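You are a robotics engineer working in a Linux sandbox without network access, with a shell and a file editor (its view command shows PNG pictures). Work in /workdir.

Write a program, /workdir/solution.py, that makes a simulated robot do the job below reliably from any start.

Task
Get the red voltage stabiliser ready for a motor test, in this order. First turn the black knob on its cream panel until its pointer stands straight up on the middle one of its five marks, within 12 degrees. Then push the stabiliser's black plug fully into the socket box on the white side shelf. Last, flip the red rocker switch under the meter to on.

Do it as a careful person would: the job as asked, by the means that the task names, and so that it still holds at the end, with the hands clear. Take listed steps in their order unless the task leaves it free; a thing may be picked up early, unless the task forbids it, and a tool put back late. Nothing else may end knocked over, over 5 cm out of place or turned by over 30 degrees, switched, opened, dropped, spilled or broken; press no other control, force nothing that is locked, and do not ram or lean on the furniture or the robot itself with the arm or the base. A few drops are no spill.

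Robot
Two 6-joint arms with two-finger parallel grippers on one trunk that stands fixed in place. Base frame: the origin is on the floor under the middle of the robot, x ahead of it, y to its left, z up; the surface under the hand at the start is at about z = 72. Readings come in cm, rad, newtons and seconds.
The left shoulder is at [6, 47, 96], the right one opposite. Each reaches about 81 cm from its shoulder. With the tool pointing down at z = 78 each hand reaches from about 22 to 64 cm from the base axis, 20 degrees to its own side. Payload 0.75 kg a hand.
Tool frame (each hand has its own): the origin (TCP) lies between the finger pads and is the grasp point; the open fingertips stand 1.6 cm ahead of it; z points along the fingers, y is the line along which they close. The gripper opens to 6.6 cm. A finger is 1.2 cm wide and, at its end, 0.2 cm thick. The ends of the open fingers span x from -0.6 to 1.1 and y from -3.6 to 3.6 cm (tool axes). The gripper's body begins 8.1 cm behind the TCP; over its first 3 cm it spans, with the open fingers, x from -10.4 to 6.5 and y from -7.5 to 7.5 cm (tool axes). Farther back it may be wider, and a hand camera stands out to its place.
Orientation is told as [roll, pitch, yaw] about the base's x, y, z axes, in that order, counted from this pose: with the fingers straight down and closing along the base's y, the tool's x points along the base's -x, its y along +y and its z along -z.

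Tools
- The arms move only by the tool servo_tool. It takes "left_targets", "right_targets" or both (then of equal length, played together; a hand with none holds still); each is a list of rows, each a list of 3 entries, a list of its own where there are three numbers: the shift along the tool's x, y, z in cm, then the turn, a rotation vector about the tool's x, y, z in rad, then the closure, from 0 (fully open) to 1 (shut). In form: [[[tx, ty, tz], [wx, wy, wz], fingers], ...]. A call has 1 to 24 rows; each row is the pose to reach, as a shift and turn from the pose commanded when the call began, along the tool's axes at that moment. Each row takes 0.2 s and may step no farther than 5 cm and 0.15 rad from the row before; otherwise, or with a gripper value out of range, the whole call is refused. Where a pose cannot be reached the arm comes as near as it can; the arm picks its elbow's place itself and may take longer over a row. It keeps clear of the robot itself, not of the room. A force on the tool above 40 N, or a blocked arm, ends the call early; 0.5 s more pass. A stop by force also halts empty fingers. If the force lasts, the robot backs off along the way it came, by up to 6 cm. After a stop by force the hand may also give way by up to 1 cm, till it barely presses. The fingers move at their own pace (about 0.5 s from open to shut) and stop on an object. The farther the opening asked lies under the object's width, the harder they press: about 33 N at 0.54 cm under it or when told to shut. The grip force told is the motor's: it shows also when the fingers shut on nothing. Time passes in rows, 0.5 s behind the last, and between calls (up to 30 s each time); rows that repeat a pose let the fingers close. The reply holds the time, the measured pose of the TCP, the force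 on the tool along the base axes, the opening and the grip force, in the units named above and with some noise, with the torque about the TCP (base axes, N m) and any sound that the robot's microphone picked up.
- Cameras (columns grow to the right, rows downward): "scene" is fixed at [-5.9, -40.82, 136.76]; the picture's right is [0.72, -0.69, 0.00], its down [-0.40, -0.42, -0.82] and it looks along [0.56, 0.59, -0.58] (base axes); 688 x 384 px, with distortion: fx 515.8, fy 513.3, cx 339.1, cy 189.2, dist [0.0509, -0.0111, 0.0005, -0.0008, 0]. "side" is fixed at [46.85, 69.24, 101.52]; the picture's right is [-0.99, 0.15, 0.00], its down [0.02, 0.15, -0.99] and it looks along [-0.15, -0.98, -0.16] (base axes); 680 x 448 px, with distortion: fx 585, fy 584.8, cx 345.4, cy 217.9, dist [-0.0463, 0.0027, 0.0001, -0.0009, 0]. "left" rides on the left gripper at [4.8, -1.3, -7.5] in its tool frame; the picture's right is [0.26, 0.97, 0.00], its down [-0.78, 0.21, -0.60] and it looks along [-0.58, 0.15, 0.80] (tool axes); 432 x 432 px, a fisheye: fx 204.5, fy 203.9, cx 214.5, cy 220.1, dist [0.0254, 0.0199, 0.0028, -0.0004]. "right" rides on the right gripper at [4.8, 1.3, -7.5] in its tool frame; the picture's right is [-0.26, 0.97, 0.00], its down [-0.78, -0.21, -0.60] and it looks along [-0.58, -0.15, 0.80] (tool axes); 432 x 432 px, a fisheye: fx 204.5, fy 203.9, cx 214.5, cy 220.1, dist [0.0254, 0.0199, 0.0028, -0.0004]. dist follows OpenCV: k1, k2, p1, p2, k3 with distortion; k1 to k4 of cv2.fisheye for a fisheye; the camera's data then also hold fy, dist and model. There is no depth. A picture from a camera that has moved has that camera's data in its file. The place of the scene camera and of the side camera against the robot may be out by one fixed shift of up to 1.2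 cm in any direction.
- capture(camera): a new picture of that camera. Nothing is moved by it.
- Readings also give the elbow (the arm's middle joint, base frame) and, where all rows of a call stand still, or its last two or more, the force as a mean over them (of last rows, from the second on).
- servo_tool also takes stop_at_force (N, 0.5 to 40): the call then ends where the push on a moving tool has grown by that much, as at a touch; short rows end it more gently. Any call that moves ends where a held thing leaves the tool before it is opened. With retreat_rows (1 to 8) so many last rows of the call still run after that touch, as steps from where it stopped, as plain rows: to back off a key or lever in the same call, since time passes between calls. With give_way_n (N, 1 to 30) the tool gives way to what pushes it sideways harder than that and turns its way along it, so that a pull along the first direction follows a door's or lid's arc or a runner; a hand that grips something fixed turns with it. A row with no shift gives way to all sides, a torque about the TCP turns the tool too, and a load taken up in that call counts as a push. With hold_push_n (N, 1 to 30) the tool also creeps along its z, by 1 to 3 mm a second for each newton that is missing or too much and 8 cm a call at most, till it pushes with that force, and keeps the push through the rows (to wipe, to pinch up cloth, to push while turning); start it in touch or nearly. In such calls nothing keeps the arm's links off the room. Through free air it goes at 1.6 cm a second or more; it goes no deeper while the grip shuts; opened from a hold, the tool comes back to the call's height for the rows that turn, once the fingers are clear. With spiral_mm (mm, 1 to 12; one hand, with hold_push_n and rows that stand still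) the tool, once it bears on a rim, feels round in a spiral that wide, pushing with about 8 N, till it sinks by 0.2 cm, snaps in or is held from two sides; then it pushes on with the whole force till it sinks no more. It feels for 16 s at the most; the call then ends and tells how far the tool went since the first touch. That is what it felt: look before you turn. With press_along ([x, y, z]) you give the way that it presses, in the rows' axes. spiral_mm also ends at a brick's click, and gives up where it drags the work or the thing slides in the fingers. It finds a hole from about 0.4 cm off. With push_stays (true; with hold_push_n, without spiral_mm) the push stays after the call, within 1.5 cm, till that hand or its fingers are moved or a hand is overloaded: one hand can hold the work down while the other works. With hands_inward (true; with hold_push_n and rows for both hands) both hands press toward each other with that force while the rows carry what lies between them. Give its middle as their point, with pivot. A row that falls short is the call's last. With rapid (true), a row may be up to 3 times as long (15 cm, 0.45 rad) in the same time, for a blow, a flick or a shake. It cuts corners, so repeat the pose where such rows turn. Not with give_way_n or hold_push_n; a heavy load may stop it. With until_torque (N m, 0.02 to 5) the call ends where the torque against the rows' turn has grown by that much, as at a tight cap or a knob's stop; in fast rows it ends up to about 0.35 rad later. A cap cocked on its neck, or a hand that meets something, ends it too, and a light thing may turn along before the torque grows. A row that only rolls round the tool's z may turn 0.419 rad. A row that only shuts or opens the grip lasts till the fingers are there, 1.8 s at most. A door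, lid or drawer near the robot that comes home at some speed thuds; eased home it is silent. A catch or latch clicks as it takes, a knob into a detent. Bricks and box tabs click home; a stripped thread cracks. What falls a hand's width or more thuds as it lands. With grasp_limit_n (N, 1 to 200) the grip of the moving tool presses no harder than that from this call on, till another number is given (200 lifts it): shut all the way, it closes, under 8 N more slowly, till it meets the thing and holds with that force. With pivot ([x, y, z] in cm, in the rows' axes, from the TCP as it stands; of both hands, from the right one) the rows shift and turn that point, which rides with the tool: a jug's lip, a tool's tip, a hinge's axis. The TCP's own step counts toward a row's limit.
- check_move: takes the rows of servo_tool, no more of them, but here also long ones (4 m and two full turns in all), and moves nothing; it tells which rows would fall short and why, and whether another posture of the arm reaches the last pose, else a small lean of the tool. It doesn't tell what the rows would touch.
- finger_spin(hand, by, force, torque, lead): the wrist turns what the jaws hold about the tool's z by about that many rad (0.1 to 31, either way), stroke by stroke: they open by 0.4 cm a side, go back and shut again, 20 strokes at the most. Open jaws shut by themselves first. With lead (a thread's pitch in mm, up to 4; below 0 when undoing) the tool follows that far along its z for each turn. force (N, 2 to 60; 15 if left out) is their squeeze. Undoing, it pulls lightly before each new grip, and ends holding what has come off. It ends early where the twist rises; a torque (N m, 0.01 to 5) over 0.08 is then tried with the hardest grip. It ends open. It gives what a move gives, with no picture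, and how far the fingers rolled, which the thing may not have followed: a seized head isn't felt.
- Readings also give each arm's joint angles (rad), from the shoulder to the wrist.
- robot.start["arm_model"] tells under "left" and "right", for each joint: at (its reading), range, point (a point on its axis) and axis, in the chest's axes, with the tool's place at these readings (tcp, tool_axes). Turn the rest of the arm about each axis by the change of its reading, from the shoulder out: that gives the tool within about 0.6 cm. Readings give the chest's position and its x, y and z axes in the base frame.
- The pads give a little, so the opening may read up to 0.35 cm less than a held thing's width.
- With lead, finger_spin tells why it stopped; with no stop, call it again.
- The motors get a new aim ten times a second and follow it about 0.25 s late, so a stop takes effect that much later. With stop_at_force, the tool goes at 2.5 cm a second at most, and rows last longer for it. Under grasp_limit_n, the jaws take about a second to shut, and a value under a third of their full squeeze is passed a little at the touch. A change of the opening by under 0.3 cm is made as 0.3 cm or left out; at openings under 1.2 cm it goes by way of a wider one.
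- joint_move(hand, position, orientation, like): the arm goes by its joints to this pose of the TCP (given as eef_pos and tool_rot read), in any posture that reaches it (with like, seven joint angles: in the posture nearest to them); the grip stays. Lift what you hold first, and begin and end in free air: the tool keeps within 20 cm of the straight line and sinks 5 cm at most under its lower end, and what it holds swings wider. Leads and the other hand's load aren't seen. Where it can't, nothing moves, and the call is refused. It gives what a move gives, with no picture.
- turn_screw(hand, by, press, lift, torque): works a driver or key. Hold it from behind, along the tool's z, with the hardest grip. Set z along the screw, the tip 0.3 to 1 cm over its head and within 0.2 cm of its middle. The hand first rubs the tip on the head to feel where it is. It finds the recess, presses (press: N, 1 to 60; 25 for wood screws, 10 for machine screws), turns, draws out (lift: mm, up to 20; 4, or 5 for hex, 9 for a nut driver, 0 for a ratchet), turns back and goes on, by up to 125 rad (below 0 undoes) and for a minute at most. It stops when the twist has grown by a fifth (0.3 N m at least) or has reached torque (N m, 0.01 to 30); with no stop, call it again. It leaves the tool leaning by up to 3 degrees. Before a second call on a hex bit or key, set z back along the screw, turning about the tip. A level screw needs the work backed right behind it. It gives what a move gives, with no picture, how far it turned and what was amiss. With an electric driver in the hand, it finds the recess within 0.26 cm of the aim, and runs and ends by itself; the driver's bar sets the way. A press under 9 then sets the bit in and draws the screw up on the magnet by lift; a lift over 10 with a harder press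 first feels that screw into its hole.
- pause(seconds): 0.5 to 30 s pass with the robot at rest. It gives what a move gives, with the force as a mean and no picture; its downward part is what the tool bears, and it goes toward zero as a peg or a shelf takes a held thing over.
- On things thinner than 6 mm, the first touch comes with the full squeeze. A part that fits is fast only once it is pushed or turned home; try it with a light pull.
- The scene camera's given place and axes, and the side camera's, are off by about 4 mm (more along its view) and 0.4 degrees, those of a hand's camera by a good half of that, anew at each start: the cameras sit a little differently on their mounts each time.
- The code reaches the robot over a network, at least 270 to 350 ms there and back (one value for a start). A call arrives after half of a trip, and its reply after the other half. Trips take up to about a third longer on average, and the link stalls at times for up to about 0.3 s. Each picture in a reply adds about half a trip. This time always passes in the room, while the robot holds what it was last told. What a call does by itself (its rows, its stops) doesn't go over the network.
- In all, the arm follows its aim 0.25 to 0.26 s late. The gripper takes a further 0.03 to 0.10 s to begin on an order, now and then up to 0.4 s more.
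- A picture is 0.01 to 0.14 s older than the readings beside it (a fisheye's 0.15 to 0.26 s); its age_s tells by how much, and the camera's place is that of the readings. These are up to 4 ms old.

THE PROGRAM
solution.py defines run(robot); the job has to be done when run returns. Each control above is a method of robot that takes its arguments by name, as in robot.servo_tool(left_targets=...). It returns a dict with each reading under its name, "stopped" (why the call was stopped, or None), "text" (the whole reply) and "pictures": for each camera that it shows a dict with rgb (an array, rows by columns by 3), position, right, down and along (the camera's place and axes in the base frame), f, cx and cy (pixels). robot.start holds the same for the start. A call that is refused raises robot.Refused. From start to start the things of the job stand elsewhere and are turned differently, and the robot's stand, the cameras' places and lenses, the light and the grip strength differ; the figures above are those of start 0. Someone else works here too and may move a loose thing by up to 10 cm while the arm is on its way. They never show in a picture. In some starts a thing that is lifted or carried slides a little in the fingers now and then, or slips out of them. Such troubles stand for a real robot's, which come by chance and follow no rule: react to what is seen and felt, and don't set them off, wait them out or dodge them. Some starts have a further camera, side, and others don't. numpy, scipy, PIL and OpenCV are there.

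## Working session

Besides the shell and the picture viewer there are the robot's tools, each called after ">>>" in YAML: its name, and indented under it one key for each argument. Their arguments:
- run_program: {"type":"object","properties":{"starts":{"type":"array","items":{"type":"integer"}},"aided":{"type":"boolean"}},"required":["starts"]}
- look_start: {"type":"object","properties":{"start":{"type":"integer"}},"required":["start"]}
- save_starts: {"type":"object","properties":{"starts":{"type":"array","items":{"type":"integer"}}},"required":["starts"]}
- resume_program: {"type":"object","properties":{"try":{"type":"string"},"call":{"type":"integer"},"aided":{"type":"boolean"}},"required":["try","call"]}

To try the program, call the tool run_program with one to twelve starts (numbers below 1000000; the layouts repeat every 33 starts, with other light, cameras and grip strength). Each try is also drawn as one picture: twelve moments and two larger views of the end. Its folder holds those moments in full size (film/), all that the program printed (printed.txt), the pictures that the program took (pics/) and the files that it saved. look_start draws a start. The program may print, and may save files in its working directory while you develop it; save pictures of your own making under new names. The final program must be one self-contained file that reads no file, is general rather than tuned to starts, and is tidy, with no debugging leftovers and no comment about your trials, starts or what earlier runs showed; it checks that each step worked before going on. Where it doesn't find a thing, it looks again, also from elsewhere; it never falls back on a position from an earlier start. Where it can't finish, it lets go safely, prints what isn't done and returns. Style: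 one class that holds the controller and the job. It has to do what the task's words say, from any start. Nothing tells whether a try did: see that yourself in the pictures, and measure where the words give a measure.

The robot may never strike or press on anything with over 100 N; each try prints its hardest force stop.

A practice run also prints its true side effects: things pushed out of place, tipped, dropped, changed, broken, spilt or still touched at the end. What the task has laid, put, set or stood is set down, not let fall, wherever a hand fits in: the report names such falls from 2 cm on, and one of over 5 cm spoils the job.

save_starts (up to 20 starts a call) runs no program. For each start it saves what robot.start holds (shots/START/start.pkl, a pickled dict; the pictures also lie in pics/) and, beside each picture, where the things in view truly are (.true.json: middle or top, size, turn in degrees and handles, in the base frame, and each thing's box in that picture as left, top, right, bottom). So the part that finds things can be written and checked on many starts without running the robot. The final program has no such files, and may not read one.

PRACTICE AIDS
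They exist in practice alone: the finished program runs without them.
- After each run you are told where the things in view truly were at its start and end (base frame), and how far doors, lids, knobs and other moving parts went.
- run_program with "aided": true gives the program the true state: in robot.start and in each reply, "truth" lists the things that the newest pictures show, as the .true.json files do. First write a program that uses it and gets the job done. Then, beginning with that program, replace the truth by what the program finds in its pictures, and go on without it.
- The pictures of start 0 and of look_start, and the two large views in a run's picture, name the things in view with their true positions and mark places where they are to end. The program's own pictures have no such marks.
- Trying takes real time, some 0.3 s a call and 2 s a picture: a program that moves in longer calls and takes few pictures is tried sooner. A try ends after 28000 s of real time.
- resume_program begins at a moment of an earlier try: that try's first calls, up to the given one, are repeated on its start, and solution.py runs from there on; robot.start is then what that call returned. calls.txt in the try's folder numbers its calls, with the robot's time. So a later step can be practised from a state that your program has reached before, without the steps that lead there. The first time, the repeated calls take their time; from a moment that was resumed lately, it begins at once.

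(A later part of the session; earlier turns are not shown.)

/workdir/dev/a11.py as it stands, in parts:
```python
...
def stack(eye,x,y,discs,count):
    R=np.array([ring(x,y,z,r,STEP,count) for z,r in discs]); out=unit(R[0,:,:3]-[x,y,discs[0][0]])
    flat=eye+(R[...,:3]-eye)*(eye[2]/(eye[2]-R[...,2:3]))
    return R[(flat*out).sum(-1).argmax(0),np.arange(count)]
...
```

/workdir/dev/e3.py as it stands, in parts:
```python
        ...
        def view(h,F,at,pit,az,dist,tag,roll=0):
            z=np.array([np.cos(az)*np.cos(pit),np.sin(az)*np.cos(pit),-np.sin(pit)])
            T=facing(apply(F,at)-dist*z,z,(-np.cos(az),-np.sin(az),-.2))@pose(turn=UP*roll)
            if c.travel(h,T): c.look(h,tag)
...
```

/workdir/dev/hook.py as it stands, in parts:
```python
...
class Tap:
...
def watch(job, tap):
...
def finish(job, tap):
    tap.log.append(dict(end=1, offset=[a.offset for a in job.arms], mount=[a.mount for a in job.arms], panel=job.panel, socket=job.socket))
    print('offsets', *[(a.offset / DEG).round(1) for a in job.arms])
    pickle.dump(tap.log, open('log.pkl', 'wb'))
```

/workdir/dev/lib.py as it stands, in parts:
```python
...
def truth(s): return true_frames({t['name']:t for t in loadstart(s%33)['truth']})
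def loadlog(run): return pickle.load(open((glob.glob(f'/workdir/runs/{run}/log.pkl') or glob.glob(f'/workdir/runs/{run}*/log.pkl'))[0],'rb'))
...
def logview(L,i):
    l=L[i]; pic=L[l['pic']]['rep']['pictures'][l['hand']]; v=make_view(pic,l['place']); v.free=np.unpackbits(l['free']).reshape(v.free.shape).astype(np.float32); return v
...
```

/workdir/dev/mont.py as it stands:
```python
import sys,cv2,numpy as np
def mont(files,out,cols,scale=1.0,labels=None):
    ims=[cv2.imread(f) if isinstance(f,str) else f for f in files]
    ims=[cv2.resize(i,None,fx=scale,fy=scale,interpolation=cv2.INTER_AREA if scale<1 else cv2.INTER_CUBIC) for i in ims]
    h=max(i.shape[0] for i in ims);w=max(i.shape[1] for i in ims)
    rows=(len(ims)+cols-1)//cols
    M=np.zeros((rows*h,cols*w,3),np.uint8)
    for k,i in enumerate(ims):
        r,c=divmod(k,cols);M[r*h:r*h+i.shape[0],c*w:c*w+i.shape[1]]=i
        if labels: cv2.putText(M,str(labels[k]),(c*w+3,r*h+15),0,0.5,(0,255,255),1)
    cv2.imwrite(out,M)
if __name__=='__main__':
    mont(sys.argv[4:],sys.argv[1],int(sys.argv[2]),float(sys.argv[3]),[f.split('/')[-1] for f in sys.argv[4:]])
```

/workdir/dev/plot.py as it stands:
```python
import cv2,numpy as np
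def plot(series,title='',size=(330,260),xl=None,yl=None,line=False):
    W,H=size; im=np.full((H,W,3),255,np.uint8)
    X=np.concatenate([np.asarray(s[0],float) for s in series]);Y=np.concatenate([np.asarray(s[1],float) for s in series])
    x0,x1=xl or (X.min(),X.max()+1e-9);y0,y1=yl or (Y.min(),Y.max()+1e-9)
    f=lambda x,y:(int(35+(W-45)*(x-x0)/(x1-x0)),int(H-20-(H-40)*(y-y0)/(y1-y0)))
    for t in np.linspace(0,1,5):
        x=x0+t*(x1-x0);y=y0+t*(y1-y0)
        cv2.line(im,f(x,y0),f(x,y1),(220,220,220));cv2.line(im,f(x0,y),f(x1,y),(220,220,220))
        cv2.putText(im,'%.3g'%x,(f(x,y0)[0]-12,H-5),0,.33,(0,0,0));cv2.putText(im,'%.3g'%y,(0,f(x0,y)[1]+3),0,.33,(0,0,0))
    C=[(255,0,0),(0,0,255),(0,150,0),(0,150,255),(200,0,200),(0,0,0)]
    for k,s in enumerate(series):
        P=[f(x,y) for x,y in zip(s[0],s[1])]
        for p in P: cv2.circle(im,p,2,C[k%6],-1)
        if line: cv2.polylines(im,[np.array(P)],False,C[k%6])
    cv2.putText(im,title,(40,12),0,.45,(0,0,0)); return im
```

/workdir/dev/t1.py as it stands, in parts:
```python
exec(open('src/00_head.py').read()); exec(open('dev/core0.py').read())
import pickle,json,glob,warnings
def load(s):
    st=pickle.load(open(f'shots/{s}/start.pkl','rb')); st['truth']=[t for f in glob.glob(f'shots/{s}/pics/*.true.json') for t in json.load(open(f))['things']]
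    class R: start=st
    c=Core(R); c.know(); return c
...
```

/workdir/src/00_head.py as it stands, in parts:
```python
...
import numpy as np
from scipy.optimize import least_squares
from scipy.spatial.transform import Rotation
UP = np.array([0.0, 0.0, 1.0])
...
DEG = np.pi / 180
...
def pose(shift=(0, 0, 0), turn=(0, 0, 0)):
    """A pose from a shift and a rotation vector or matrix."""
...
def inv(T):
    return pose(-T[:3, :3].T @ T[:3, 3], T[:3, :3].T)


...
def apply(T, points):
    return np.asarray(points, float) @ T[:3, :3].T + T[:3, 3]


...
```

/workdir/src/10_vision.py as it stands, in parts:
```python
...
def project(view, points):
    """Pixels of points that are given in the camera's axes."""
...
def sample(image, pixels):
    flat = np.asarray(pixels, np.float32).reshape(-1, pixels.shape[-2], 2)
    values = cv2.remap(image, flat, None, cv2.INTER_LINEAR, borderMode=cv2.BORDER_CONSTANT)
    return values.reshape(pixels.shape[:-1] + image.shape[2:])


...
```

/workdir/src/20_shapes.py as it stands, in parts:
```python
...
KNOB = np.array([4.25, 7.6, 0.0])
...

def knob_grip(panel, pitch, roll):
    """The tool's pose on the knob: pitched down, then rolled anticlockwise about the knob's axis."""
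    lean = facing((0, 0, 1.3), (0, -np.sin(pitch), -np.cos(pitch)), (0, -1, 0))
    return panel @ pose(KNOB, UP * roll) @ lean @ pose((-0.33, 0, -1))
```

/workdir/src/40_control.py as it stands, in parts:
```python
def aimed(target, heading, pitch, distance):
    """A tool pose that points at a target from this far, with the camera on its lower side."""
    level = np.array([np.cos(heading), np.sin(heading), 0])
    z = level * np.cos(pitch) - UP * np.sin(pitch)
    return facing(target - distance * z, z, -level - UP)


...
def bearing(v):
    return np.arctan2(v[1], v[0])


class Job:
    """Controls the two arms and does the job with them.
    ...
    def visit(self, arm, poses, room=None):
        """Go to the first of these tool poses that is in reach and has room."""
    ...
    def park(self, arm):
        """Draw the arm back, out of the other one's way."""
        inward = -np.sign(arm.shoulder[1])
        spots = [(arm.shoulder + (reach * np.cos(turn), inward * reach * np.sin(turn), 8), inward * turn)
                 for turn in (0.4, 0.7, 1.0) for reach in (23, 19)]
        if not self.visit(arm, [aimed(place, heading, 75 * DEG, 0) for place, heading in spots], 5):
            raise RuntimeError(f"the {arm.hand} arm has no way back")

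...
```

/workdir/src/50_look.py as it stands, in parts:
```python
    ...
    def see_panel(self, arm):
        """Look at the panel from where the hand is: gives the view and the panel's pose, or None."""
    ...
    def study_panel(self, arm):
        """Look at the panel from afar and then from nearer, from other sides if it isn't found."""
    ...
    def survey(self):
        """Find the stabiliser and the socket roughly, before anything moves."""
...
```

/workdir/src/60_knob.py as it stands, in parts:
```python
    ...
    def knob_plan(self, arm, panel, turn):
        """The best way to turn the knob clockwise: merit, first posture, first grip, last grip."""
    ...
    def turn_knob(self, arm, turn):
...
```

```bash
cd /workdir; cat src/50_look.py src/60_knob.py; cat dev/hook.py dev/e5.py dev/lib.py dev/a18.py dev/build.sh
```

```text
    # ------------------------------------------------------------------------ looking

    def hand_view(self, arm, pic):
        q = self.joints(arm, camera_place(pic) @ inv(arm.told_mount))
        view = make_view(pic, forward(arm, q) @ arm.mount)
        view.arm, view.read = arm, q - arm.offset
        hide_fingers(view, forward(arm, q), self.opening(arm))
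        return view

    def look(self, arm):
        return self.hand_view(arm, self.robot.capture(camera=arm.hand)["pictures"][arm.hand])

    def room_views(self, fresh=True):
        """What the fixed cameras show."""
        pics = {name: pic for name, pic in self.robot.start["pictures"].items() if name not in HANDS}
        if fresh:
            pics = {name: self.robot.capture(camera=name)["pictures"][name] for name in pics}
        return [make_view(pic, camera_place(pic)) for pic in pics.values()]

    def fit(self, view, shape, guess, spread, radius):
        """Find a shape near a guess: gives its pose and how well it fits."""
        T, fit, shown = locate(view, shape, guess, spread, radius)
        return T, fit * min(shown + 0.5, 1)

    def fit_mount(self, arm):
        """Find out from the open fingers in its picture where the camera sits on the hand."""
        view = make_view(self.robot.start["pictures"][arm.hand], arm.told_mount)
        shifts = itertools.product(np.linspace(-0.6, 0.6, 5), np.linspace(-0.6, 0.6, 5), (-0.4, 0, 0.4))
        fits = [refine(view, finger_shape, T, [0.25] * 3 + [0.005] * 3, np.eye(4))
                for _, T, _ in search(view, finger_shape, [pose(shift) for shift in shifts], 1, 3, 1)]
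        T, fit, _ = max(fits, key=lambda found: found[1])
        arm.mount = inv(T) @ arm.told_mount if fit > 0.55 else arm.told_mount

    def calibrate(self):
        """Fit both arms' joint offsets, and the level panel and socket, to all sightings."""
        def placed(T, change):
            return pose(T[:3, 3] + change[:3], pose(turn=UP * change[3])[:3, :3] @ T[:3, :3])

        def misses(x):
            things = {"panel": placed(self.panel, x[12:16]), "socket": placed(self.socket, x[16:])}
            rows = [x[:12] / 0.03, x[12:] / np.tile((5, 5, 5, 0.3), 2),
                    [(things["panel"][2, 3] - BENCH) / 0.3, (things["socket"][2, 3] - SOCKET_TOP) / 0.4]]
            for view, name, seen in self.sightings:
                offset = x[:6] if view.arm is self.left else x[6:12]
                T = forward(view.arm, view.read + offset) @ view.arm.mount @ seen
                middle = pose((0, 8 * (name == "panel"), 0))
                spread = np.repeat([0.06 + 0.006 * np.linalg.norm(seen[:3, 3]), 0.012], 3)
                miss = twist(things[name] @ middle, T @ middle) / spread
                rows.append(miss / (1 + (miss / 3) ** 2) ** 0.25)
            return np.concatenate(rows)

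        x = least_squares(misses, np.r_[self.left.offset, self.right.offset, np.zeros(8)]).x
        self.left.offset, self.right.offset = x[:6], x[6:12]
        self.panel, self.socket = placed(self.panel, x[12:16]), placed(self.socket, x[16:])

    def note(self, view, name, T):
        """Take a sighting into the calibration; gives the thing's pose as this view now has it."""
        seen = inv(view.place) @ T
        self.sightings.append((view, name, seen))
        self.calibrate()
        view.place = forward(view.arm, view.read + view.arm.offset) @ view.arm.mount
        return view.place @ seen

    def see_panel(self, arm):
        """Look at the panel from where the hand is: gives the view and the panel's pose, or None."""
        view = self.look(arm)
        if not any(name == "panel" for _, name, _ in self.sightings):
            spread, radius = (4, 2, 4, 0.08, 0.25, 0.08), 90
        elif self.margin(arm) > 3:
            spread, radius = (2, 2, 2, 0.08, 0.08, 0.08), 60
        else:
            spread, radius = (0.8, 0.8, 0.8, 0.04, 0.04, 0.04), 30
        T, fit = self.fit(view, panel_shape, self.panel, spread, radius)
        return view, self.note(view, "panel", T) if fit > 0.58 else None

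    def study_panel(self, arm):
        """Look at the panel from afar and then from nearer, from other sides if it isn't found."""
        for distance, pitches in ((17, (50, 40, 60)), (9, (40, 50, 30))):
            for turns in ((0, 15, -15, 30, -30), (25, 45, 60), (-25, -45, -60)):
                target, heading = apply(self.panel, (0, 8, 0)), bearing(-self.panel[:3, 2])
                spots = [aimed(target, heading + turn * DEG, pitch * DEG, distance + more)
                         for more in (0, 4) for turn in turns for pitch in pitches]
                if self.visit(arm, spots) and self.see_panel(arm)[1] is not None:
                    break
            else:
                raise RuntimeError("the stabiliser's panel wasn't found")

    def set_socket(self, T):
        """Keep the socket level, with its x axis pointing away from the stabiliser."""
        away = np.sign(T[:3, 0] @ (T[:3, 3] - self.panel[:3, 3]))
        self.socket = facing(T[:3, 3], UP, away * T[:3, 0])

    def socket_candidates(self, views):
        def near(point):
            return np.linalg.norm(point - self.panel[:3, 3]) < 55 and 18 < point[0] < 80

        stances = [pose(UP * SOCKET_TOP, UP * turn * DEG) for turn in range(0, 180, 10)]
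        return agreed([scan(view, socket_shape, stances, near, [1.5] * 3 + [0.05] * 3) for view in views], 0.35)

    def see_socket(self, arm, view=None):
        view = view or self.look(arm)
        known = any(name == "socket" for _, name, _ in self.sightings)
        spread, radius = ([0.7] * 3 + [0.04] * 3, 25) if known else ([2] * 3 + [0.08, 0.08, 0.15], 60)
        T, fit = self.fit(view, socket_shape, self.socket, spread, radius)
        return self.note(view, "socket", T) if fit > 0.5 else None

    def survey(self):
        """Find the stabiliser and the socket roughly, before anything moves."""
        for arm in self.arms:
            self.fit_mount(arm)
        views = self.room_views(False) + [self.hand_view(arm, self.robot.start["pictures"][arm.hand])
                                          for arm in self.arms]
        self.panel = find_case(views)
        self.set_socket(self.socket_candidates(views)[0])

    # ------------------------------------------------------------------------ the knob

    def knob_plan(self, arm, panel, turn):
        """The best way to turn the knob clockwise: merit, first posture, first grip, last grip."""
        options = []
        for pitch, middle in itertools.product((35, 28, 42), range(-30, 31, 10)):
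            grips = [knob_grip(panel, pitch * DEG, middle * DEG + part * turn) for part in (0.5, 0.25, 0, -0.25, -0.5)]
            merit, q = self.plan(arm, [backed(grips[0], 4)] + grips + [backed(grips[-1], 4)])
            options.append((merit - 0.01 * abs(middle) - 0.03 * abs(pitch - 35), q, pitch * DEG, middle * DEG))
        return max(options, key=lambda option: option[0])

    def turn_knob(self, arm, turn):
        _, q, pitch, middle = self.knob_plan(arm, self.panel, turn)
        if q is None or not self.travel(arm, q):
            raise RuntimeError("the knob is out of reach")
        panel = self.see_panel(arm)[1]
        panel = self.panel if panel is None else panel
        grips = [knob_grip(panel, pitch, middle + part * turn) for part in np.linspace(0.5, -0.5, 9)]
        self.glide(arm, backed(grips[0], 1.5))
        self.settle(arm, grips[0])
        self.set_fingers(arm, 1)
        if 2.5 < self.opening(arm) < 4.2:
            self.glide(arm, *grips[1:], free=False)
        self.set_fingers(arm, 0)
        self.glide(arm, backed(self.tool(arm), 4))

    def set_knob(self):
        for arm in self.arms:
            self.park(arm)
        arm = max(self.arms, key=lambda arm: self.knob_plan(arm, self.panel, 40 * DEG)[0])
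        self.study_panel(arm)
        for _ in range(2):
            self.turn_knob(arm, 40 * DEG)
            self.see_panel(arm)
        self.visit(arm, [aimed(apply(self.panel, KNOB), bearing(-self.panel[:3, 2]) + turn * DEG, pitch * DEG, 6)
                         for turn in (0, 10, -10, 20, -20) for pitch in (35, 42, 50)])
        self.see_panel(arm)
        self.park(arm)


# ---- development hooks (never part of the final program)
import pickle, time
np.set_printoptions(precision=2, suppress=True, linewidth=170)
class Tap:
    def __init__(self, robot):
        self._r = robot; self.start = robot.start; self.Refused = robot.Refused; self.log = []; self.truth = {}
        self._note('start', {}, robot.start)
    def _note(self, name, kw, rep):
        for t in rep.get('truth') or []: self.truth[t['name']] = t
        self.log.append(dict(call=name, kw=kw, rep=dict(rep)))
    def __getattr__(self, name):
        def call(**kw):
            rep = getattr(self._r, name)(**kw); self._note(name, kw, rep)
            if rep.get('stopped'): print('   [call %d %s stopped: %s]' % (len([l for l in self.log if 'call' in l]) - 1, name, rep['stopped']))
            return rep
        return call
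def true_frames(T):
    v=T['voltage stabiliser']; a=v['yaw']*DEG; n=np.array([-np.sin(a),np.cos(a),0])
    panel=facing(np.r_[v['centre'][:2],72]+14.55*n,n,np.cross(UP,n))
    socket=pose(np.r_[T['socket']['centre'][:2],73.4],UP*T['socket']['yaw']*DEG)
    p=T['stabiliser plug']; plug=pose(np.r_[p['centre'][:2],p['centre'][2]+1],UP*p['yaw']*DEG)@pose((0,1.05,0))
    return panel,socket,plug
def watch(job, tap):
    fit0 = job.fit
    def fit(view, shape, guess, spread, radius):
        T, q = fit0(view, shape, guess, spread, radius)
        k = max(i for i, l in enumerate(tap.log) if l.get('call') in ('capture', 'start'))
        d = twist(guess, T)
        tap.log.append(dict(fit=shape.__name__, pic=k, hand=getattr(getattr(view, 'arm', None), 'hand', None), place=view.place.copy(), guess=guess, spread=spread, radius=radius, T=T, q=q, free=np.packbits(view.free > 0)))
        print('   fit#%d %s q=%.2f moved %s %s' % (len(tap.log) - 1, shape.__name__[:-6], q, d[:3], (d[3:] / DEG).round(1)))
        return T, q
    job.fit = fit
    def traced(name):
        f = getattr(job, name)
        def g(*a, **k):
            print('>', name, *[x.hand if hasattr(x, 'hand') else round(x, 2) for x in a if hasattr(x, 'hand') or isinstance(x, float)], 'call', len([l for l in tap.log if 'call' in l]) - 1)
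            return f(*a, **k)
        setattr(job, name, g)
    for name in TRACE:
        if hasattr(job, name): traced(name)
TRACE = 'study_panel turn_knob find_plug pick_plug stage_plug insert_plug press_plug switch_on press_rocker'.split()
def finish(job, tap):
    tap.log.append(dict(end=1, offset=[a.offset for a in job.arms], mount=[a.mount for a in job.arms], panel=job.panel, socket=job.socket))
    print('offsets', *[(a.offset / DEG).round(1) for a in job.arms])
    pickle.dump(tap.log, open('log.pkl', 'wb'))
def run(robot):
    tap=Tap(robot); j=Job(tap); watch(j,tap)
    try:
        j.survey(); print(j.panel[:3,3],j.socket[:3,3])
        j.set_knob()
    finally: finish(j,tap)
import sys,os,pickle,json,glob; sys.path.insert(0,'/workdir/dev')
exec(compile(''.join(open(_f).read() for _f in sorted(glob.glob('/workdir/src/*.py'))),'SRC','exec'))
exec(open('/workdir/dev/hook.py').read()); exec(open('/workdir/dev/cam.py').read())
from mont import mont
from plot import plot
camT=camera_place; toolT=tool_reading
def loadstart(s):
    st=pickle.load(open(f'/workdir/shots/{s}/start.pkl','rb')); st['truth']=[t for f in glob.glob(f'/workdir/shots/{s}/pics/*.true.json') for t in json.load(open(f))['things']]
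    return st
def truth(s): return true_frames({t['name']:t for t in loadstart(s%33)['truth']})
def loadlog(run): return pickle.load(open((glob.glob(f'/workdir/runs/{run}/log.pkl') or glob.glob(f'/workdir/runs/{run}*/log.pkl'))[0],'rb'))
def overlay(view,shape,T,half=None,size=432,gain=1.4,others=(),label=None):
    o,px,n=drawn(view,shape,T)
    c=(px.min(0)+px.max(0))/2; half=half or max(20,(px.max(0)-px.min(0)).max()*.6); k=size/(2*half)
    M=np.array([[k,0,size/2-k*c[0]],[0,k,size/2-k*c[1]]])
    rgb=view.rgb[...,::-1]*gain; rgb=rgb.copy(); rgb[...,0]+=40*(1-view.free)
    im=np.clip(cv2.warpAffine(rgb,M,(size,size),flags=cv2.INTER_CUBIC),0,255).astype(np.uint8)
    for sh,TT,col in list(others)+[(shape,T,None)]:
        o,px,n=drawn(view,sh,TT)
        for p,kind in zip(px,o[:,6]):
            q=M@np.r_[p,1]; cv2.circle(im,(int(q[0]*16),int(q[1]*16)),18,col or [(0,255,0),(0,255,255),(255,0,255)][int(kind)],-1,cv2.LINE_AA,4)
    if label: cv2.putText(im,label,(3,13),0,.45,(255,255,0))
    return im
def startviews(st,cams=('scene','side','left','right')):
    V={}
    for k in cams:
        v=make_view(st['pictures'][k],camT(st['pictures'][k]))
        if k in HANDS: hide_fingers(v,toolT(st,k),6.6)
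        V[k]=v
    return V
def logview(L,i):
    l=L[i]; pic=L[l['pic']]['rep']['pictures'][l['hand']]; v=make_view(pic,l['place']); v.free=np.unpackbits(l['free']).reshape(v.free.shape).astype(np.float32); return v
def showfits(run,ids=None,size=300,cols=5,gain=1.4,out='dev/m.png',half=None):
    L=loadlog(run); ids=ids or [i for i,l in enumerate(L) if 'fit' in l]
    mont([overlay(logview(L,i),globals()[L[i]['fit']],L[i]['T'],size=size,gain=gain,half=half,label='%d q%.2f'%(i,L[i]['q'])) for i in ids],out,cols)
def setq(j,a,q):
    T=forward(a,q); j.now[a.hand+'_joint angles']=np.insert(q*a.sign,2,0); j.now[a.hand+'_eef_pos']=T[:3,3]; j.now[a.hand+'_tool_rot']=Rotation.from_matrix(T[:3,:3]@TOOL_DOWN).as_euler('xyz')
def mock(s):
    st=loadstart(s); j=Job(SimpleNamespace(start=st)); j.now=dict(st); j.panel,j.socket,j.plug=truth(s)
    for a in j.arms:
        a.mount=a.told_mount; inward=-np.sign(a.shoulder[1]); setq(j,a,postures(a,aimed(a.shoulder+(23*np.cos(.4),inward*23*np.sin(.4),8),inward*.4,75*DEG,0))[0])
    return j
exec(open('dev/lib.py').read())
I=[];D=[]
for run in ('007_start1','007_start17'):
    L=loadlog(run)
    for i,l in enumerate(L):
        if 'fit' in l:
            v=logview(L,i); k=[t['now'] for t in L[l['pic']]['rep']['truth'] if t['name']=='boost knob'][0]; D.append((v,l['T'],k))
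def rectify(v,T,k,h):
    X,Y=np.meshgrid(np.arange(-1.2,1.2,.02),np.arange(2.4,-2.4,-.02)); P=np.stack([X,Y,X*0+h],-1)
    return sample(v.rgb,project(v,apply(inv(v.place)@T@pose(KNOB,-UP*(k-80)*DEG),P)))
for h in (1.9,2.1,2.3,2.5):
    m=np.mean([rectify(*d,h) for d in D],0); I.append(np.clip(m*2.5,0,255).astype(np.uint8)[...,::-1])
I+=[np.clip(rectify(*d,2.2)*2,0,255).astype(np.uint8)[...,::-1] for d in D]
mont(I,'dev/m.png',9)
#!/bin/bash
cd /workdir; if [ -n "$1" ]; then cat src/*.py dev/hook.py dev/$1.py > solution.py; else cat src/*.py > solution.py; fi; python -c "import solution"; rm -rf __pycache__
```

```bash
cd /workdir; cat > dev/c1.py <<'EOF'
exec(open('dev/lib.py').read())
D=[]
for run in sys.argv[1:] or ('007_start1','007_start17'):
    L=loadlog(run)
    for i,l in enumerate(L):
        if l.get('fit')=='panel_shape':
            v=logview(L,i); k=[t['now'] for t in L[l['pic']]['rep']['truth'] if t['name']=='boost knob'][0]; D.append((v,l['T'],k))
def pointer_scores(view, panel):
    angles=np.arange(-180,180,1.0)*DEG
    knob=inv(view.place)@panel@pose(KNOB)
    def along(radii,side,h=2.15):
        s,c=np.sin(angles)[:,None],np.cos(angles)[:,None]
        pts=np.stack([radii*s+side*c,radii*c-side*s,0*radii*s+h],-1)
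        return sample(view.light,project(view,apply(knob,pts)))
    best=[]
    for side in (-0.08,0,0.08):
        r=np.linspace(0.75,1.5,8)
        line=along(r,side)
        flank=np.maximum(along(r,side-0.25),along(r,side+0.25))
        flank2=(along(r,side-0.25)+along(r,side+0.25))/2
        tail=along(np.linspace(-1.3,0.2,10),side)
        best.append(np.minimum(np.sort(line-flank2,1)[:,:5].mean(1), np.sort(line,1)[:,:5].mean(1)-np.median(tail,1)))
    return angles,np.array(best)
I=[]
for v,T,k in D:
    a,s=pointer_scores(v,T)
    d=np.linalg.norm(apply(inv(v.place)@T,KNOB))
    out=[]
    for row in s:
        j=row.argmax(); far=np.abs((a-a[j]+np.pi)%(2*np.pi)-np.pi)>20*DEG
        out.append('%.0f(%.2f/%.2f)'%(a[j]/DEG-(k-80),row[j],row[far].max()))
    print('true %.1f dist %.1f'%(k-80,d),*out)
    X,Y=np.meshgrid(np.arange(-3,3,.025),np.arange(3,-3,-.025)); P=np.stack([X,Y,X*0+2.15],-1)
    I.append(np.clip(1.6*sample(v.rgb,project(v,apply(inv(v.place)@T@pose(KNOB),P))),0,255).astype(np.uint8)[...,::-1])
mont(I,'dev/m.png',7)
EOF
python dev/c1.py
```

```text
true -80.0 dist 27.1 5(1.86/0.40) 1(1.86/0.31) -4(1.83/0.29)
true -80.0 dist 19.1 4(4.37/2.26) 0(4.45/1.79) -4(4.29/1.33)
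true -80.0 dist 15.1 6(4.39/0.88) 2(4.57/0.70) -2(4.57/0.50)
true -23.2 dist 14.7 168(4.84/2.42) 164(3.70/2.44) -4(2.46/2.45)
true -23.2 dist 15.2 173(3.60/2.50) 169(4.07/2.93) 6(3.52/3.35)
true 17.9 dist 15.3 4(3.93/0.69) 1(4.18/0.73) -3(4.13/0.73)
true 17.9 dist 14.6 1(3.92/0.88) -3(4.05/0.98) -6(3.95/0.98)
true -80.0 dist 27.6 3(1.47/0.08) 0(1.45/0.32) -4(1.43/0.30)
true -80.0 dist 16.9 1(4.17/0.83) -2(4.09/0.89) -6(3.84/0.72)
true -80.0 dist 14.1 5(4.01/0.52) 1(4.09/0.36) -2(4.05/0.26)
true -40.0 dist 14.4 6(3.43/2.60) 2(3.47/2.23) -2(3.33/1.59)
true -40.0 dist 14.2 168(4.76/3.11) 164(3.86/3.18) -4(3.05/2.89)
true 0.0 dist 14.4 163(2.87/1.85) 160(2.51/1.92) -3(1.95/1.95)
true 0.0 dist 14.0 -2(2.61/1.28) -6(2.55/2.07) 167(2.18/1.70)
```

View /workdir/dev/m.png

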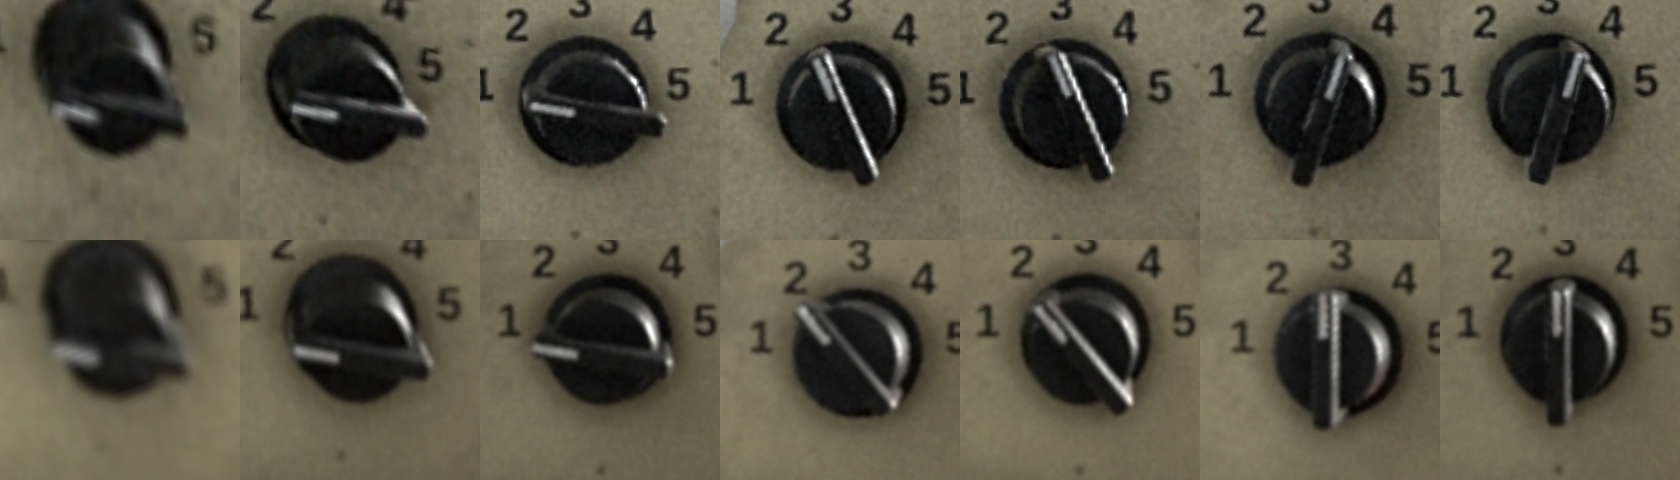

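```bash
cd /workdir; python - <<'EOF'
s=open('src/20_shapes.py').read()
s=s.replace('''def knob_grip(''','''def pointer_angle(view, panel):
    """How far clockwise from straight up the knob points, or None where that doesn't show.

    The pointer is a white stroke on one half of a dark bar whose long edges may glint.
    """
    angles = np.arange(-110, 111) * DEG
    sin, cos = np.sin(angles)[:, None], np.cos(angles)[:, None]
    knob = inv(view.place) @ panel @ pose(KNOB + UP * 2.15)

    def light(radii, aside):
        points = np.stack([radii * sin + aside * cos, radii * cos - aside * sin, 0 * radii * sin], -1)
        return sample(view.light, project(view, apply(knob, points)))

    def mostly(values):
        return np.percentile(values, 30, axis=1)

    head, tail, scores = np.linspace(0.7, 1.5, 9), np.linspace(-1.3, 0.2, 10), []
    for aside in (-0.05, 0, 0.05):
        stroke, bar = light(head, aside), light(tail, aside)
        sides = [light(head, aside + k) for k in (-0.22, 0.22)]
        white = np.minimum(mostly(stroke - np.mean(sides, 0)), mostly(stroke) - np.median(bar, 1))
        glint = np.max([mostly(light(tail, aside + k) - bar) for k in (-0.29, 0.29)], 0)
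        scores.append(white + np.clip(0.7 * glint, 0, np.maximum(white, 0)) - 4 * abs(aside))
    score = np.max(scores, 0)
    best = angles[score.argmax()]
    rival = score[np.abs(angles - best) > 25 * DEG].max()
    return best if score.max() > max(1.3 * rival, 0.8) else None


def knob_grip(''')
open('src/20_shapes.py','w').write(s)
EOF
cat > dev/c1.py <<'EOF'
exec(open('dev/lib.py').read())
D=[]
for run in sys.argv[1:] or ('007_start1','007_start17'):
  for d in sorted(glob.glob(f'runs/{run}*/log.pkl')):
    L=pickle.load(open(d,'rb'))
    for i,l in enumerate(L):
        if l.get('fit')=='panel_shape' and l['q']>.55:
            v=logview(L,i); k=[t['now'] for t in L[l['pic']]['rep'].get('truth',[]) if t['name']=='boost knob']
            if k: D.append((v,l['T'],k[0],d[5:-8]))
I=[]
for v,T,k,name in D:
    a=pointer_angle(v,T)
    d=np.linalg.norm(apply(inv(v.place)@T,KNOB))
    print(name,'true %.1f dist %.1f'%(k-80,d), None if a is None else round(a/DEG-(k-80),1))
    X,Y=np.meshgrid(np.arange(-3,3,.04),np.arange(3,-3,-.04)); P=np.stack([X,Y,X*0+2.15],-1)
    I.append(np.clip(1.6*sample(v.rgb,project(v,apply(inv(v.place)@T@pose(KNOB),P))),0,255).astype(np.uint8)[...,::-1])
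mont(I,'dev/m.png',10)
EOF
python dev/c1.py; cat runs/007_start1/printed.txt; cat runs/007_start1/calls.txt | cut -c1-150 | tail -50
```

```text
007_start1 true -80.0 dist 27.1 -1.0
007_start1 true -80.0 dist 19.1 -4.0
007_start1 true -80.0 dist 15.1 0.0
007_start1 true -23.2 dist 14.7 0.2
007_start1 true -23.2 dist 15.2 8.2
007_start1 true 17.9 dist 15.3 1.1
007_start1 true 17.9 dist 14.6 -0.9
007_start17 true -80.0 dist 27.6 -1.0
007_start17 true -80.0 dist 16.9 -2.0
007_start17 true -80.0 dist 14.1 1.0
007_start17 true -40.0 dist 14.4 -1.0
007_start17 true -40.0 dist 14.2 -1.0
007_start17 true 0.0 dist 14.4 -1.0
007_start17 true 0.0 dist 14.0 -2.0
007_start17 true -80.0 dist 27.6 -1.0
007_start17 true -80.0 dist 16.9 -2.0
007_start17 true -80.0 dist 14.1 1.0
007_start17 true -40.0 dist 14.4 -1.0
007_start17 true -40.0 dist 14.2 -1.0
007_start17 true 0.0 dist 14.4 -1.0
007_start17 true 0.0 dist 14.0 -2.0
[ 42.73 -12.4   72.  ] [53.68  9.67 74.4 ]
> study_panel right call 2
   fit#5 panel q=0.83 moved [-0.87  0.89 -2.26] [ 2.8 -0.5 -0.4]
   fit#8 panel q=0.77 moved [ 0.16  0.01 -0.03] [ 0.4 -0.4  0.4]
> turn_knob right 0.7 call 6
   fit#11 panel q=0.70 moved [ 0.16 -0.07  0.04] [ 1.  -0.4  0.3]
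   fit#19 panel q=0.74 moved [ 0.19 -0.    0.02] [-0.3 -0.9  0.7]
> turn_knob right 0.7 call 15
   fit#22 panel q=0.72 moved [-0.01 -0.04 -0.04] [ 0.7 -0.1 -0.1]
   fit#30 panel q=0.81 moved [ 0.1  -0.01 -0.07] [-0.2 -0.2  0.2]
   fit#33 panel q=0.74 moved [ 0.08  0.05 -0.02] [ 0.5 -0.4  0.1]
offsets [0. 0. 0. 0. 0. 0.] [-0.  -0.2 -0.6  2.8 -0.3  0.1]
1 8.1 s servo_tool
2 11.2 s servo_tool
3 16.1 s servo_tool
4 16.5 s capture
5 20.2 s servo_tool
6 20.7 s capture
7 24.8 s servo_tool
8 25.2 s capture
9 28.9 s servo_tool
10 30.9 s servo_tool
11 33.0 s servo_tool
12 37.5 s servo_tool
13 39.4 s servo_tool
14 41.9 s servo_tool
15 42.2 s capture
16 47.6 s servo_tool
17 48.0 s capture
18 51.9 s servo_tool
19 53.6 s servo_tool
20 55.5 s servo_tool
21 60.0 s servo_tool
22 61.9 s servo_tool
23 64.4 s servo_tool
24 64.8 s capture
25 68.7 s servo_tool
26 69.0 s capture
27 76.0 s servo_tool
```

```bash
cd /workdir; cat > dev/c2.py <<'EOF'
exec(open('dev/c1.py').read().split("I=[]")[0])
from scipy.optimize import nnls
def pointer2(view, panel,h=2.15,R=1.6,gl=0.29,w=0.11):
    x, y = np.meshgrid(*[np.arange(-1.6, 1.61, 0.08)] * 2)
    inside = np.hypot(x, y) < R
    seen = sample(view.light, project(view, apply(inv(view.place) @ panel @ pose(KNOB), np.dstack([x, y, 0 * x + h]))))
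    fits=[]
    def ridge(d,w): return (1-(d/w)**2/2)*np.exp(-(d/w)**2/4)
    x,y,seen=x[inside],y[inside],seen[inside]
    seen=seen-np.median(seen)
    for angle, aside in itertools.product(np.arange(-110,111,2)*DEG,(-0.12,-0.06,0,0.06,0.12)):
        along,across=x*np.sin(angle)+y*np.cos(angle),x*np.cos(angle)-y*np.sin(angle)-aside
        A=np.column_stack([ridge(across,w)*np.clip((along-0.4)/0.3,0,1)]+[ridge(across-k,w*.8) for k in (-gl,gl)])
        c,r=nnls(A,seen)
        fits.append((seen@seen-r*r,angle,aside,c))
    best=max(fits,key=lambda f:f[0]); rival=max(f[0] for f in fits if abs(f[1]-best[1])>25*DEG)
    return best,rival
for v,T,k,name in D[:14]:
    out=[]
    for kw in (dict(),dict(w=.08),dict(R=1.4,w=.09)):
        b,r=pointer2(v,T,**kw); out.append('%5.1f a%.2f %4.0f/%4.0f %s'%(b[1]/DEG-(k-80),b[2],b[0],r,b[3].round(1)))
    print('%6.1f'%(k-80),*out,sep=' | ')
EOF
time python dev/c2.py
```

```text
 -80.0 |  -6.0 a0.12  174/  68 [2.4 0.  0.8] |   6.0 a-0.12   64/  17 [1.7 0.  0. ] |  -4.0 a0.06   93/  29 [2.1 0.  0.5]
 -80.0 |  -2.0 a0.06  732/ 356 [4.7 0.1 2.2] |  -2.0 a0.06  324/ 137 [3.4 0.  1.3] |  -4.0 a0.06  422/ 195 [4.2 0.  1.7]
 -80.0 |   0.0 a0.06  530/ 186 [4.3 0.2 1.6] |   0.0 a0.06  342/  89 [3.6 0.  1.1] |   0.0 a0.06  359/ 122 [3.9 0.  1.4]
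 -23.2 |   1.2 a0.00 1816/  49 [4.7 0.  4.8] |   1.2 a0.00 1182/  23 [3.2 0.  4.3] |   1.2 a0.00 1368/  23 [4.2 0.  4.7]
 -23.2 |   1.2 a-0.06 1637/  35 [4.4 0.2 4.6] |  -0.8 a-0.06 1049/  20 [2.2 0.2 4.2] |   1.2 a-0.06 1201/  21 [3.3 0.2 4.5]
  17.9 |   0.1 a0.00  438/  23 [4.1 0.9 0.9] |   0.1 a0.00  294/  11 [3.5 0.7 0.6] |   2.1 a0.00  311/  20 [4.  0.8 0.8]
  17.9 |   0.1 a-0.06  401/  26 [3.9 0.9 0.6] |   0.1 a-0.06  284/  13 [3.5 0.5 0.3] |   0.1 a-0.06  295/  19 [3.9 0.8 0.4]
 -80.0 |  -2.0 a0.00  131/  34 [2.3 0.3 0.5] |   6.0 a-0.12   39/   9 [1.3 0.  0. ] |  -2.0 a0.00   61/  15 [1.8 0.1 0.3]
 -80.0 |  -2.0 a0.00  496/ 142 [4.2 0.1 1.3] |  -2.0 a0.00  223/  60 [3.1 0.  0.5] |  -2.0 a0.00  278/  73 [3.6 0.  0.9]
 -80.0 |  -2.0 a0.06  444/ 157 [4.  0.1 1.1] |  -2.0 a0.06  257/  68 [3.3 0.  0.6] |  -2.0 a0.06  326/ 105 [3.9 0.  1. ]
 -40.0 |   0.0 a0.06  677/  25 [4.1 0.  2.5] |   0.0 a0.06  341/   7 [3.  0.  1.8] |   0.0 a0.06  444/  19 [3.6 0.  2.2]
 -40.0 |   0.0 a0.06 1493/ 179 [4.4 0.  4.4] |   0.0 a0.00  685/  60 [3.1 0.  3. ] |   0.0 a0.06  875/ 126 [3.2 0.  3.8]
   0.0 |   0.0 a0.06  988/ 111 [3.5 0.1 3.6] |   0.0 a0.06  494/  19 [2.2 0.  2.7] |   0.0 a0.06  630/  44 [3.  0.1 3.2]
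   0.0 |   0.0 a-0.12  673/  20 [3.6 0.2 2.8] |   0.0 a-0.12  375/   9 [2.6 0.1 2.2] |   0.0 a-0.12  453/  13 [3.  0.1 2.6]
real	0m4.305s
user	0m4.304s
sys	0m0.188s
```

```bash
cd /workdir; python - <<'EOF'
s=open('src/20_shapes.py').read()
a=s.index('def pointer_angle'); b=s.index('def knob_grip')
s=s[:a]+'''def pointer_angle(view, panel):
    """How far clockwise from straight up the knob points, or None where that doesn't show.

    The pointer is a white stroke on one half of a dark bar whose long edges may glint.
    """
    def ridge(across, width):
        return (1 - (across / width) ** 2 / 2) * np.exp(-(across / width) ** 2 / 4)

    face = np.array([(x, y, 2.15) for x, y in itertools.product(np.arange(-20, 21) * 0.08, repeat=2)
                     if np.hypot(x, y) < 1.6])
    seen = sample(view.light, project(view, apply(inv(view.place) @ panel, KNOB + face)))
    seen = seen - np.median(seen)
    fits = []
    for angle, aside in itertools.product(np.arange(-110, 111, 2) * DEG, np.linspace(-0.12, 0.12, 5)):
        across, along, _ = apply(pose((aside, 0, 0), UP * angle), face).T
        parts = [ridge(across, 0.11) * np.clip((along - 0.4) / 0.3, 0, 1),
                 ridge(across - 0.29, 0.09), ridge(across + 0.29, 0.09)]
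        weights, rest = nnls(np.column_stack(parts), seen)
        fits.append((seen @ seen - rest ** 2, angle, weights[0]))
    score, angle, white = max(fits)
    rival = max(other for other, turn, _ in fits if abs(turn - angle) > 25 * DEG)
    return angle if white > 1 and score > 1.3 * rival else None


'''+s[b:]
open('src/20_shapes.py','w').write(s)
s=open('src/00_head.py').read().replace('import least_squares','import least_squares, nnls'); open('src/00_head.py','w').write(s)
s=open('src/60_knob.py').read()
a=s.index('    def set_knob')
s=s[:a]+'''    def read_knob(self, arm):
        """The pointer's angle, seen from where the hand is or else from other sides."""
        for turn, pitch in ((0, 35), (15, 45), (-15, 45), (0, 55), (None, None)):
            view, panel = self.see_panel(arm)
            angle = None if panel is None else pointer_angle(view, panel)
            if angle is not None:
                return angle
            if turn is not None:
                heading = bearing(-self.panel[:3, 2]) + turn * DEG
                self.visit(arm, [aimed(apply(self.panel, KNOB), heading + more * DEG, pitch * DEG, distance)
                                 for more in (0, 10, -10, 20, -20) for distance in (6, 9)])
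        raise RuntimeError("the knob's pointer can't be made out")

    def set_knob(self):
        arm = max(self.arms, key=lambda arm: self.knob_plan(arm, self.panel, 40 * DEG)[0])
        self.study_panel(arm)
        for attempt in range(8):
            angle = self.read_knob(arm)
            if abs(angle) < (5 if attempt < 5 else 8) * DEG:
                return
            self.turn_knob(arm, -angle / np.ceil(abs(angle) / (48 * DEG)))
        raise RuntimeError("the knob doesn't come to its middle mark")
'''
open('src/60_knob.py','w').write(s)
EOF
python dev/c1.py | head -14 | tr '\n' ';'
cat > dev/e5.py <<'EOF'
def run(robot):
    tap=Tap(robot); j=Job(tap); watch(j,tap)
    rk=j.read_knob
    def read(arm):
        a=rk(arm); print('   knob read %.0f true %.1f'%(a/DEG,tap.truth.get('boost knob',{}).get('now',np.nan)-80)); return a
    j.read_knob=read
    try:
        j.survey()
        for a in j.arms: j.park(a)
        j.set_knob()
        for a in j.arms: j.park(a)
    finally: finish(j,tap)
EOF
dev/build.sh e5
```

```text
007_start1 true -80.0 dist 27.1 -6.0;007_start1 true -80.0 dist 19.1 -2.0;007_start1 true -80.0 dist 15.1 0.0;007_start1 true -23.2 dist 14.7 1.2;007_start1 true -23.2 dist 15.2 -0.8;007_start1 true 17.9 dist 15.3 0.1;007_start1 true 17.9 dist 14.6 0.1;007_start17 true -80.0 dist 27.6 -2.0;007_start17 true -80.0 dist 16.9 -2.0;007_start17 true -80.0 dist 14.1 -2.0;007_start17 true -40.0 dist 14.4 0.0;007_start17 true -40.0 dist 14.2 0.0;007_start17 true 0.0 dist 14.4 0.0;007_start17 true 0.0 dist 14.0 0.0;
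```

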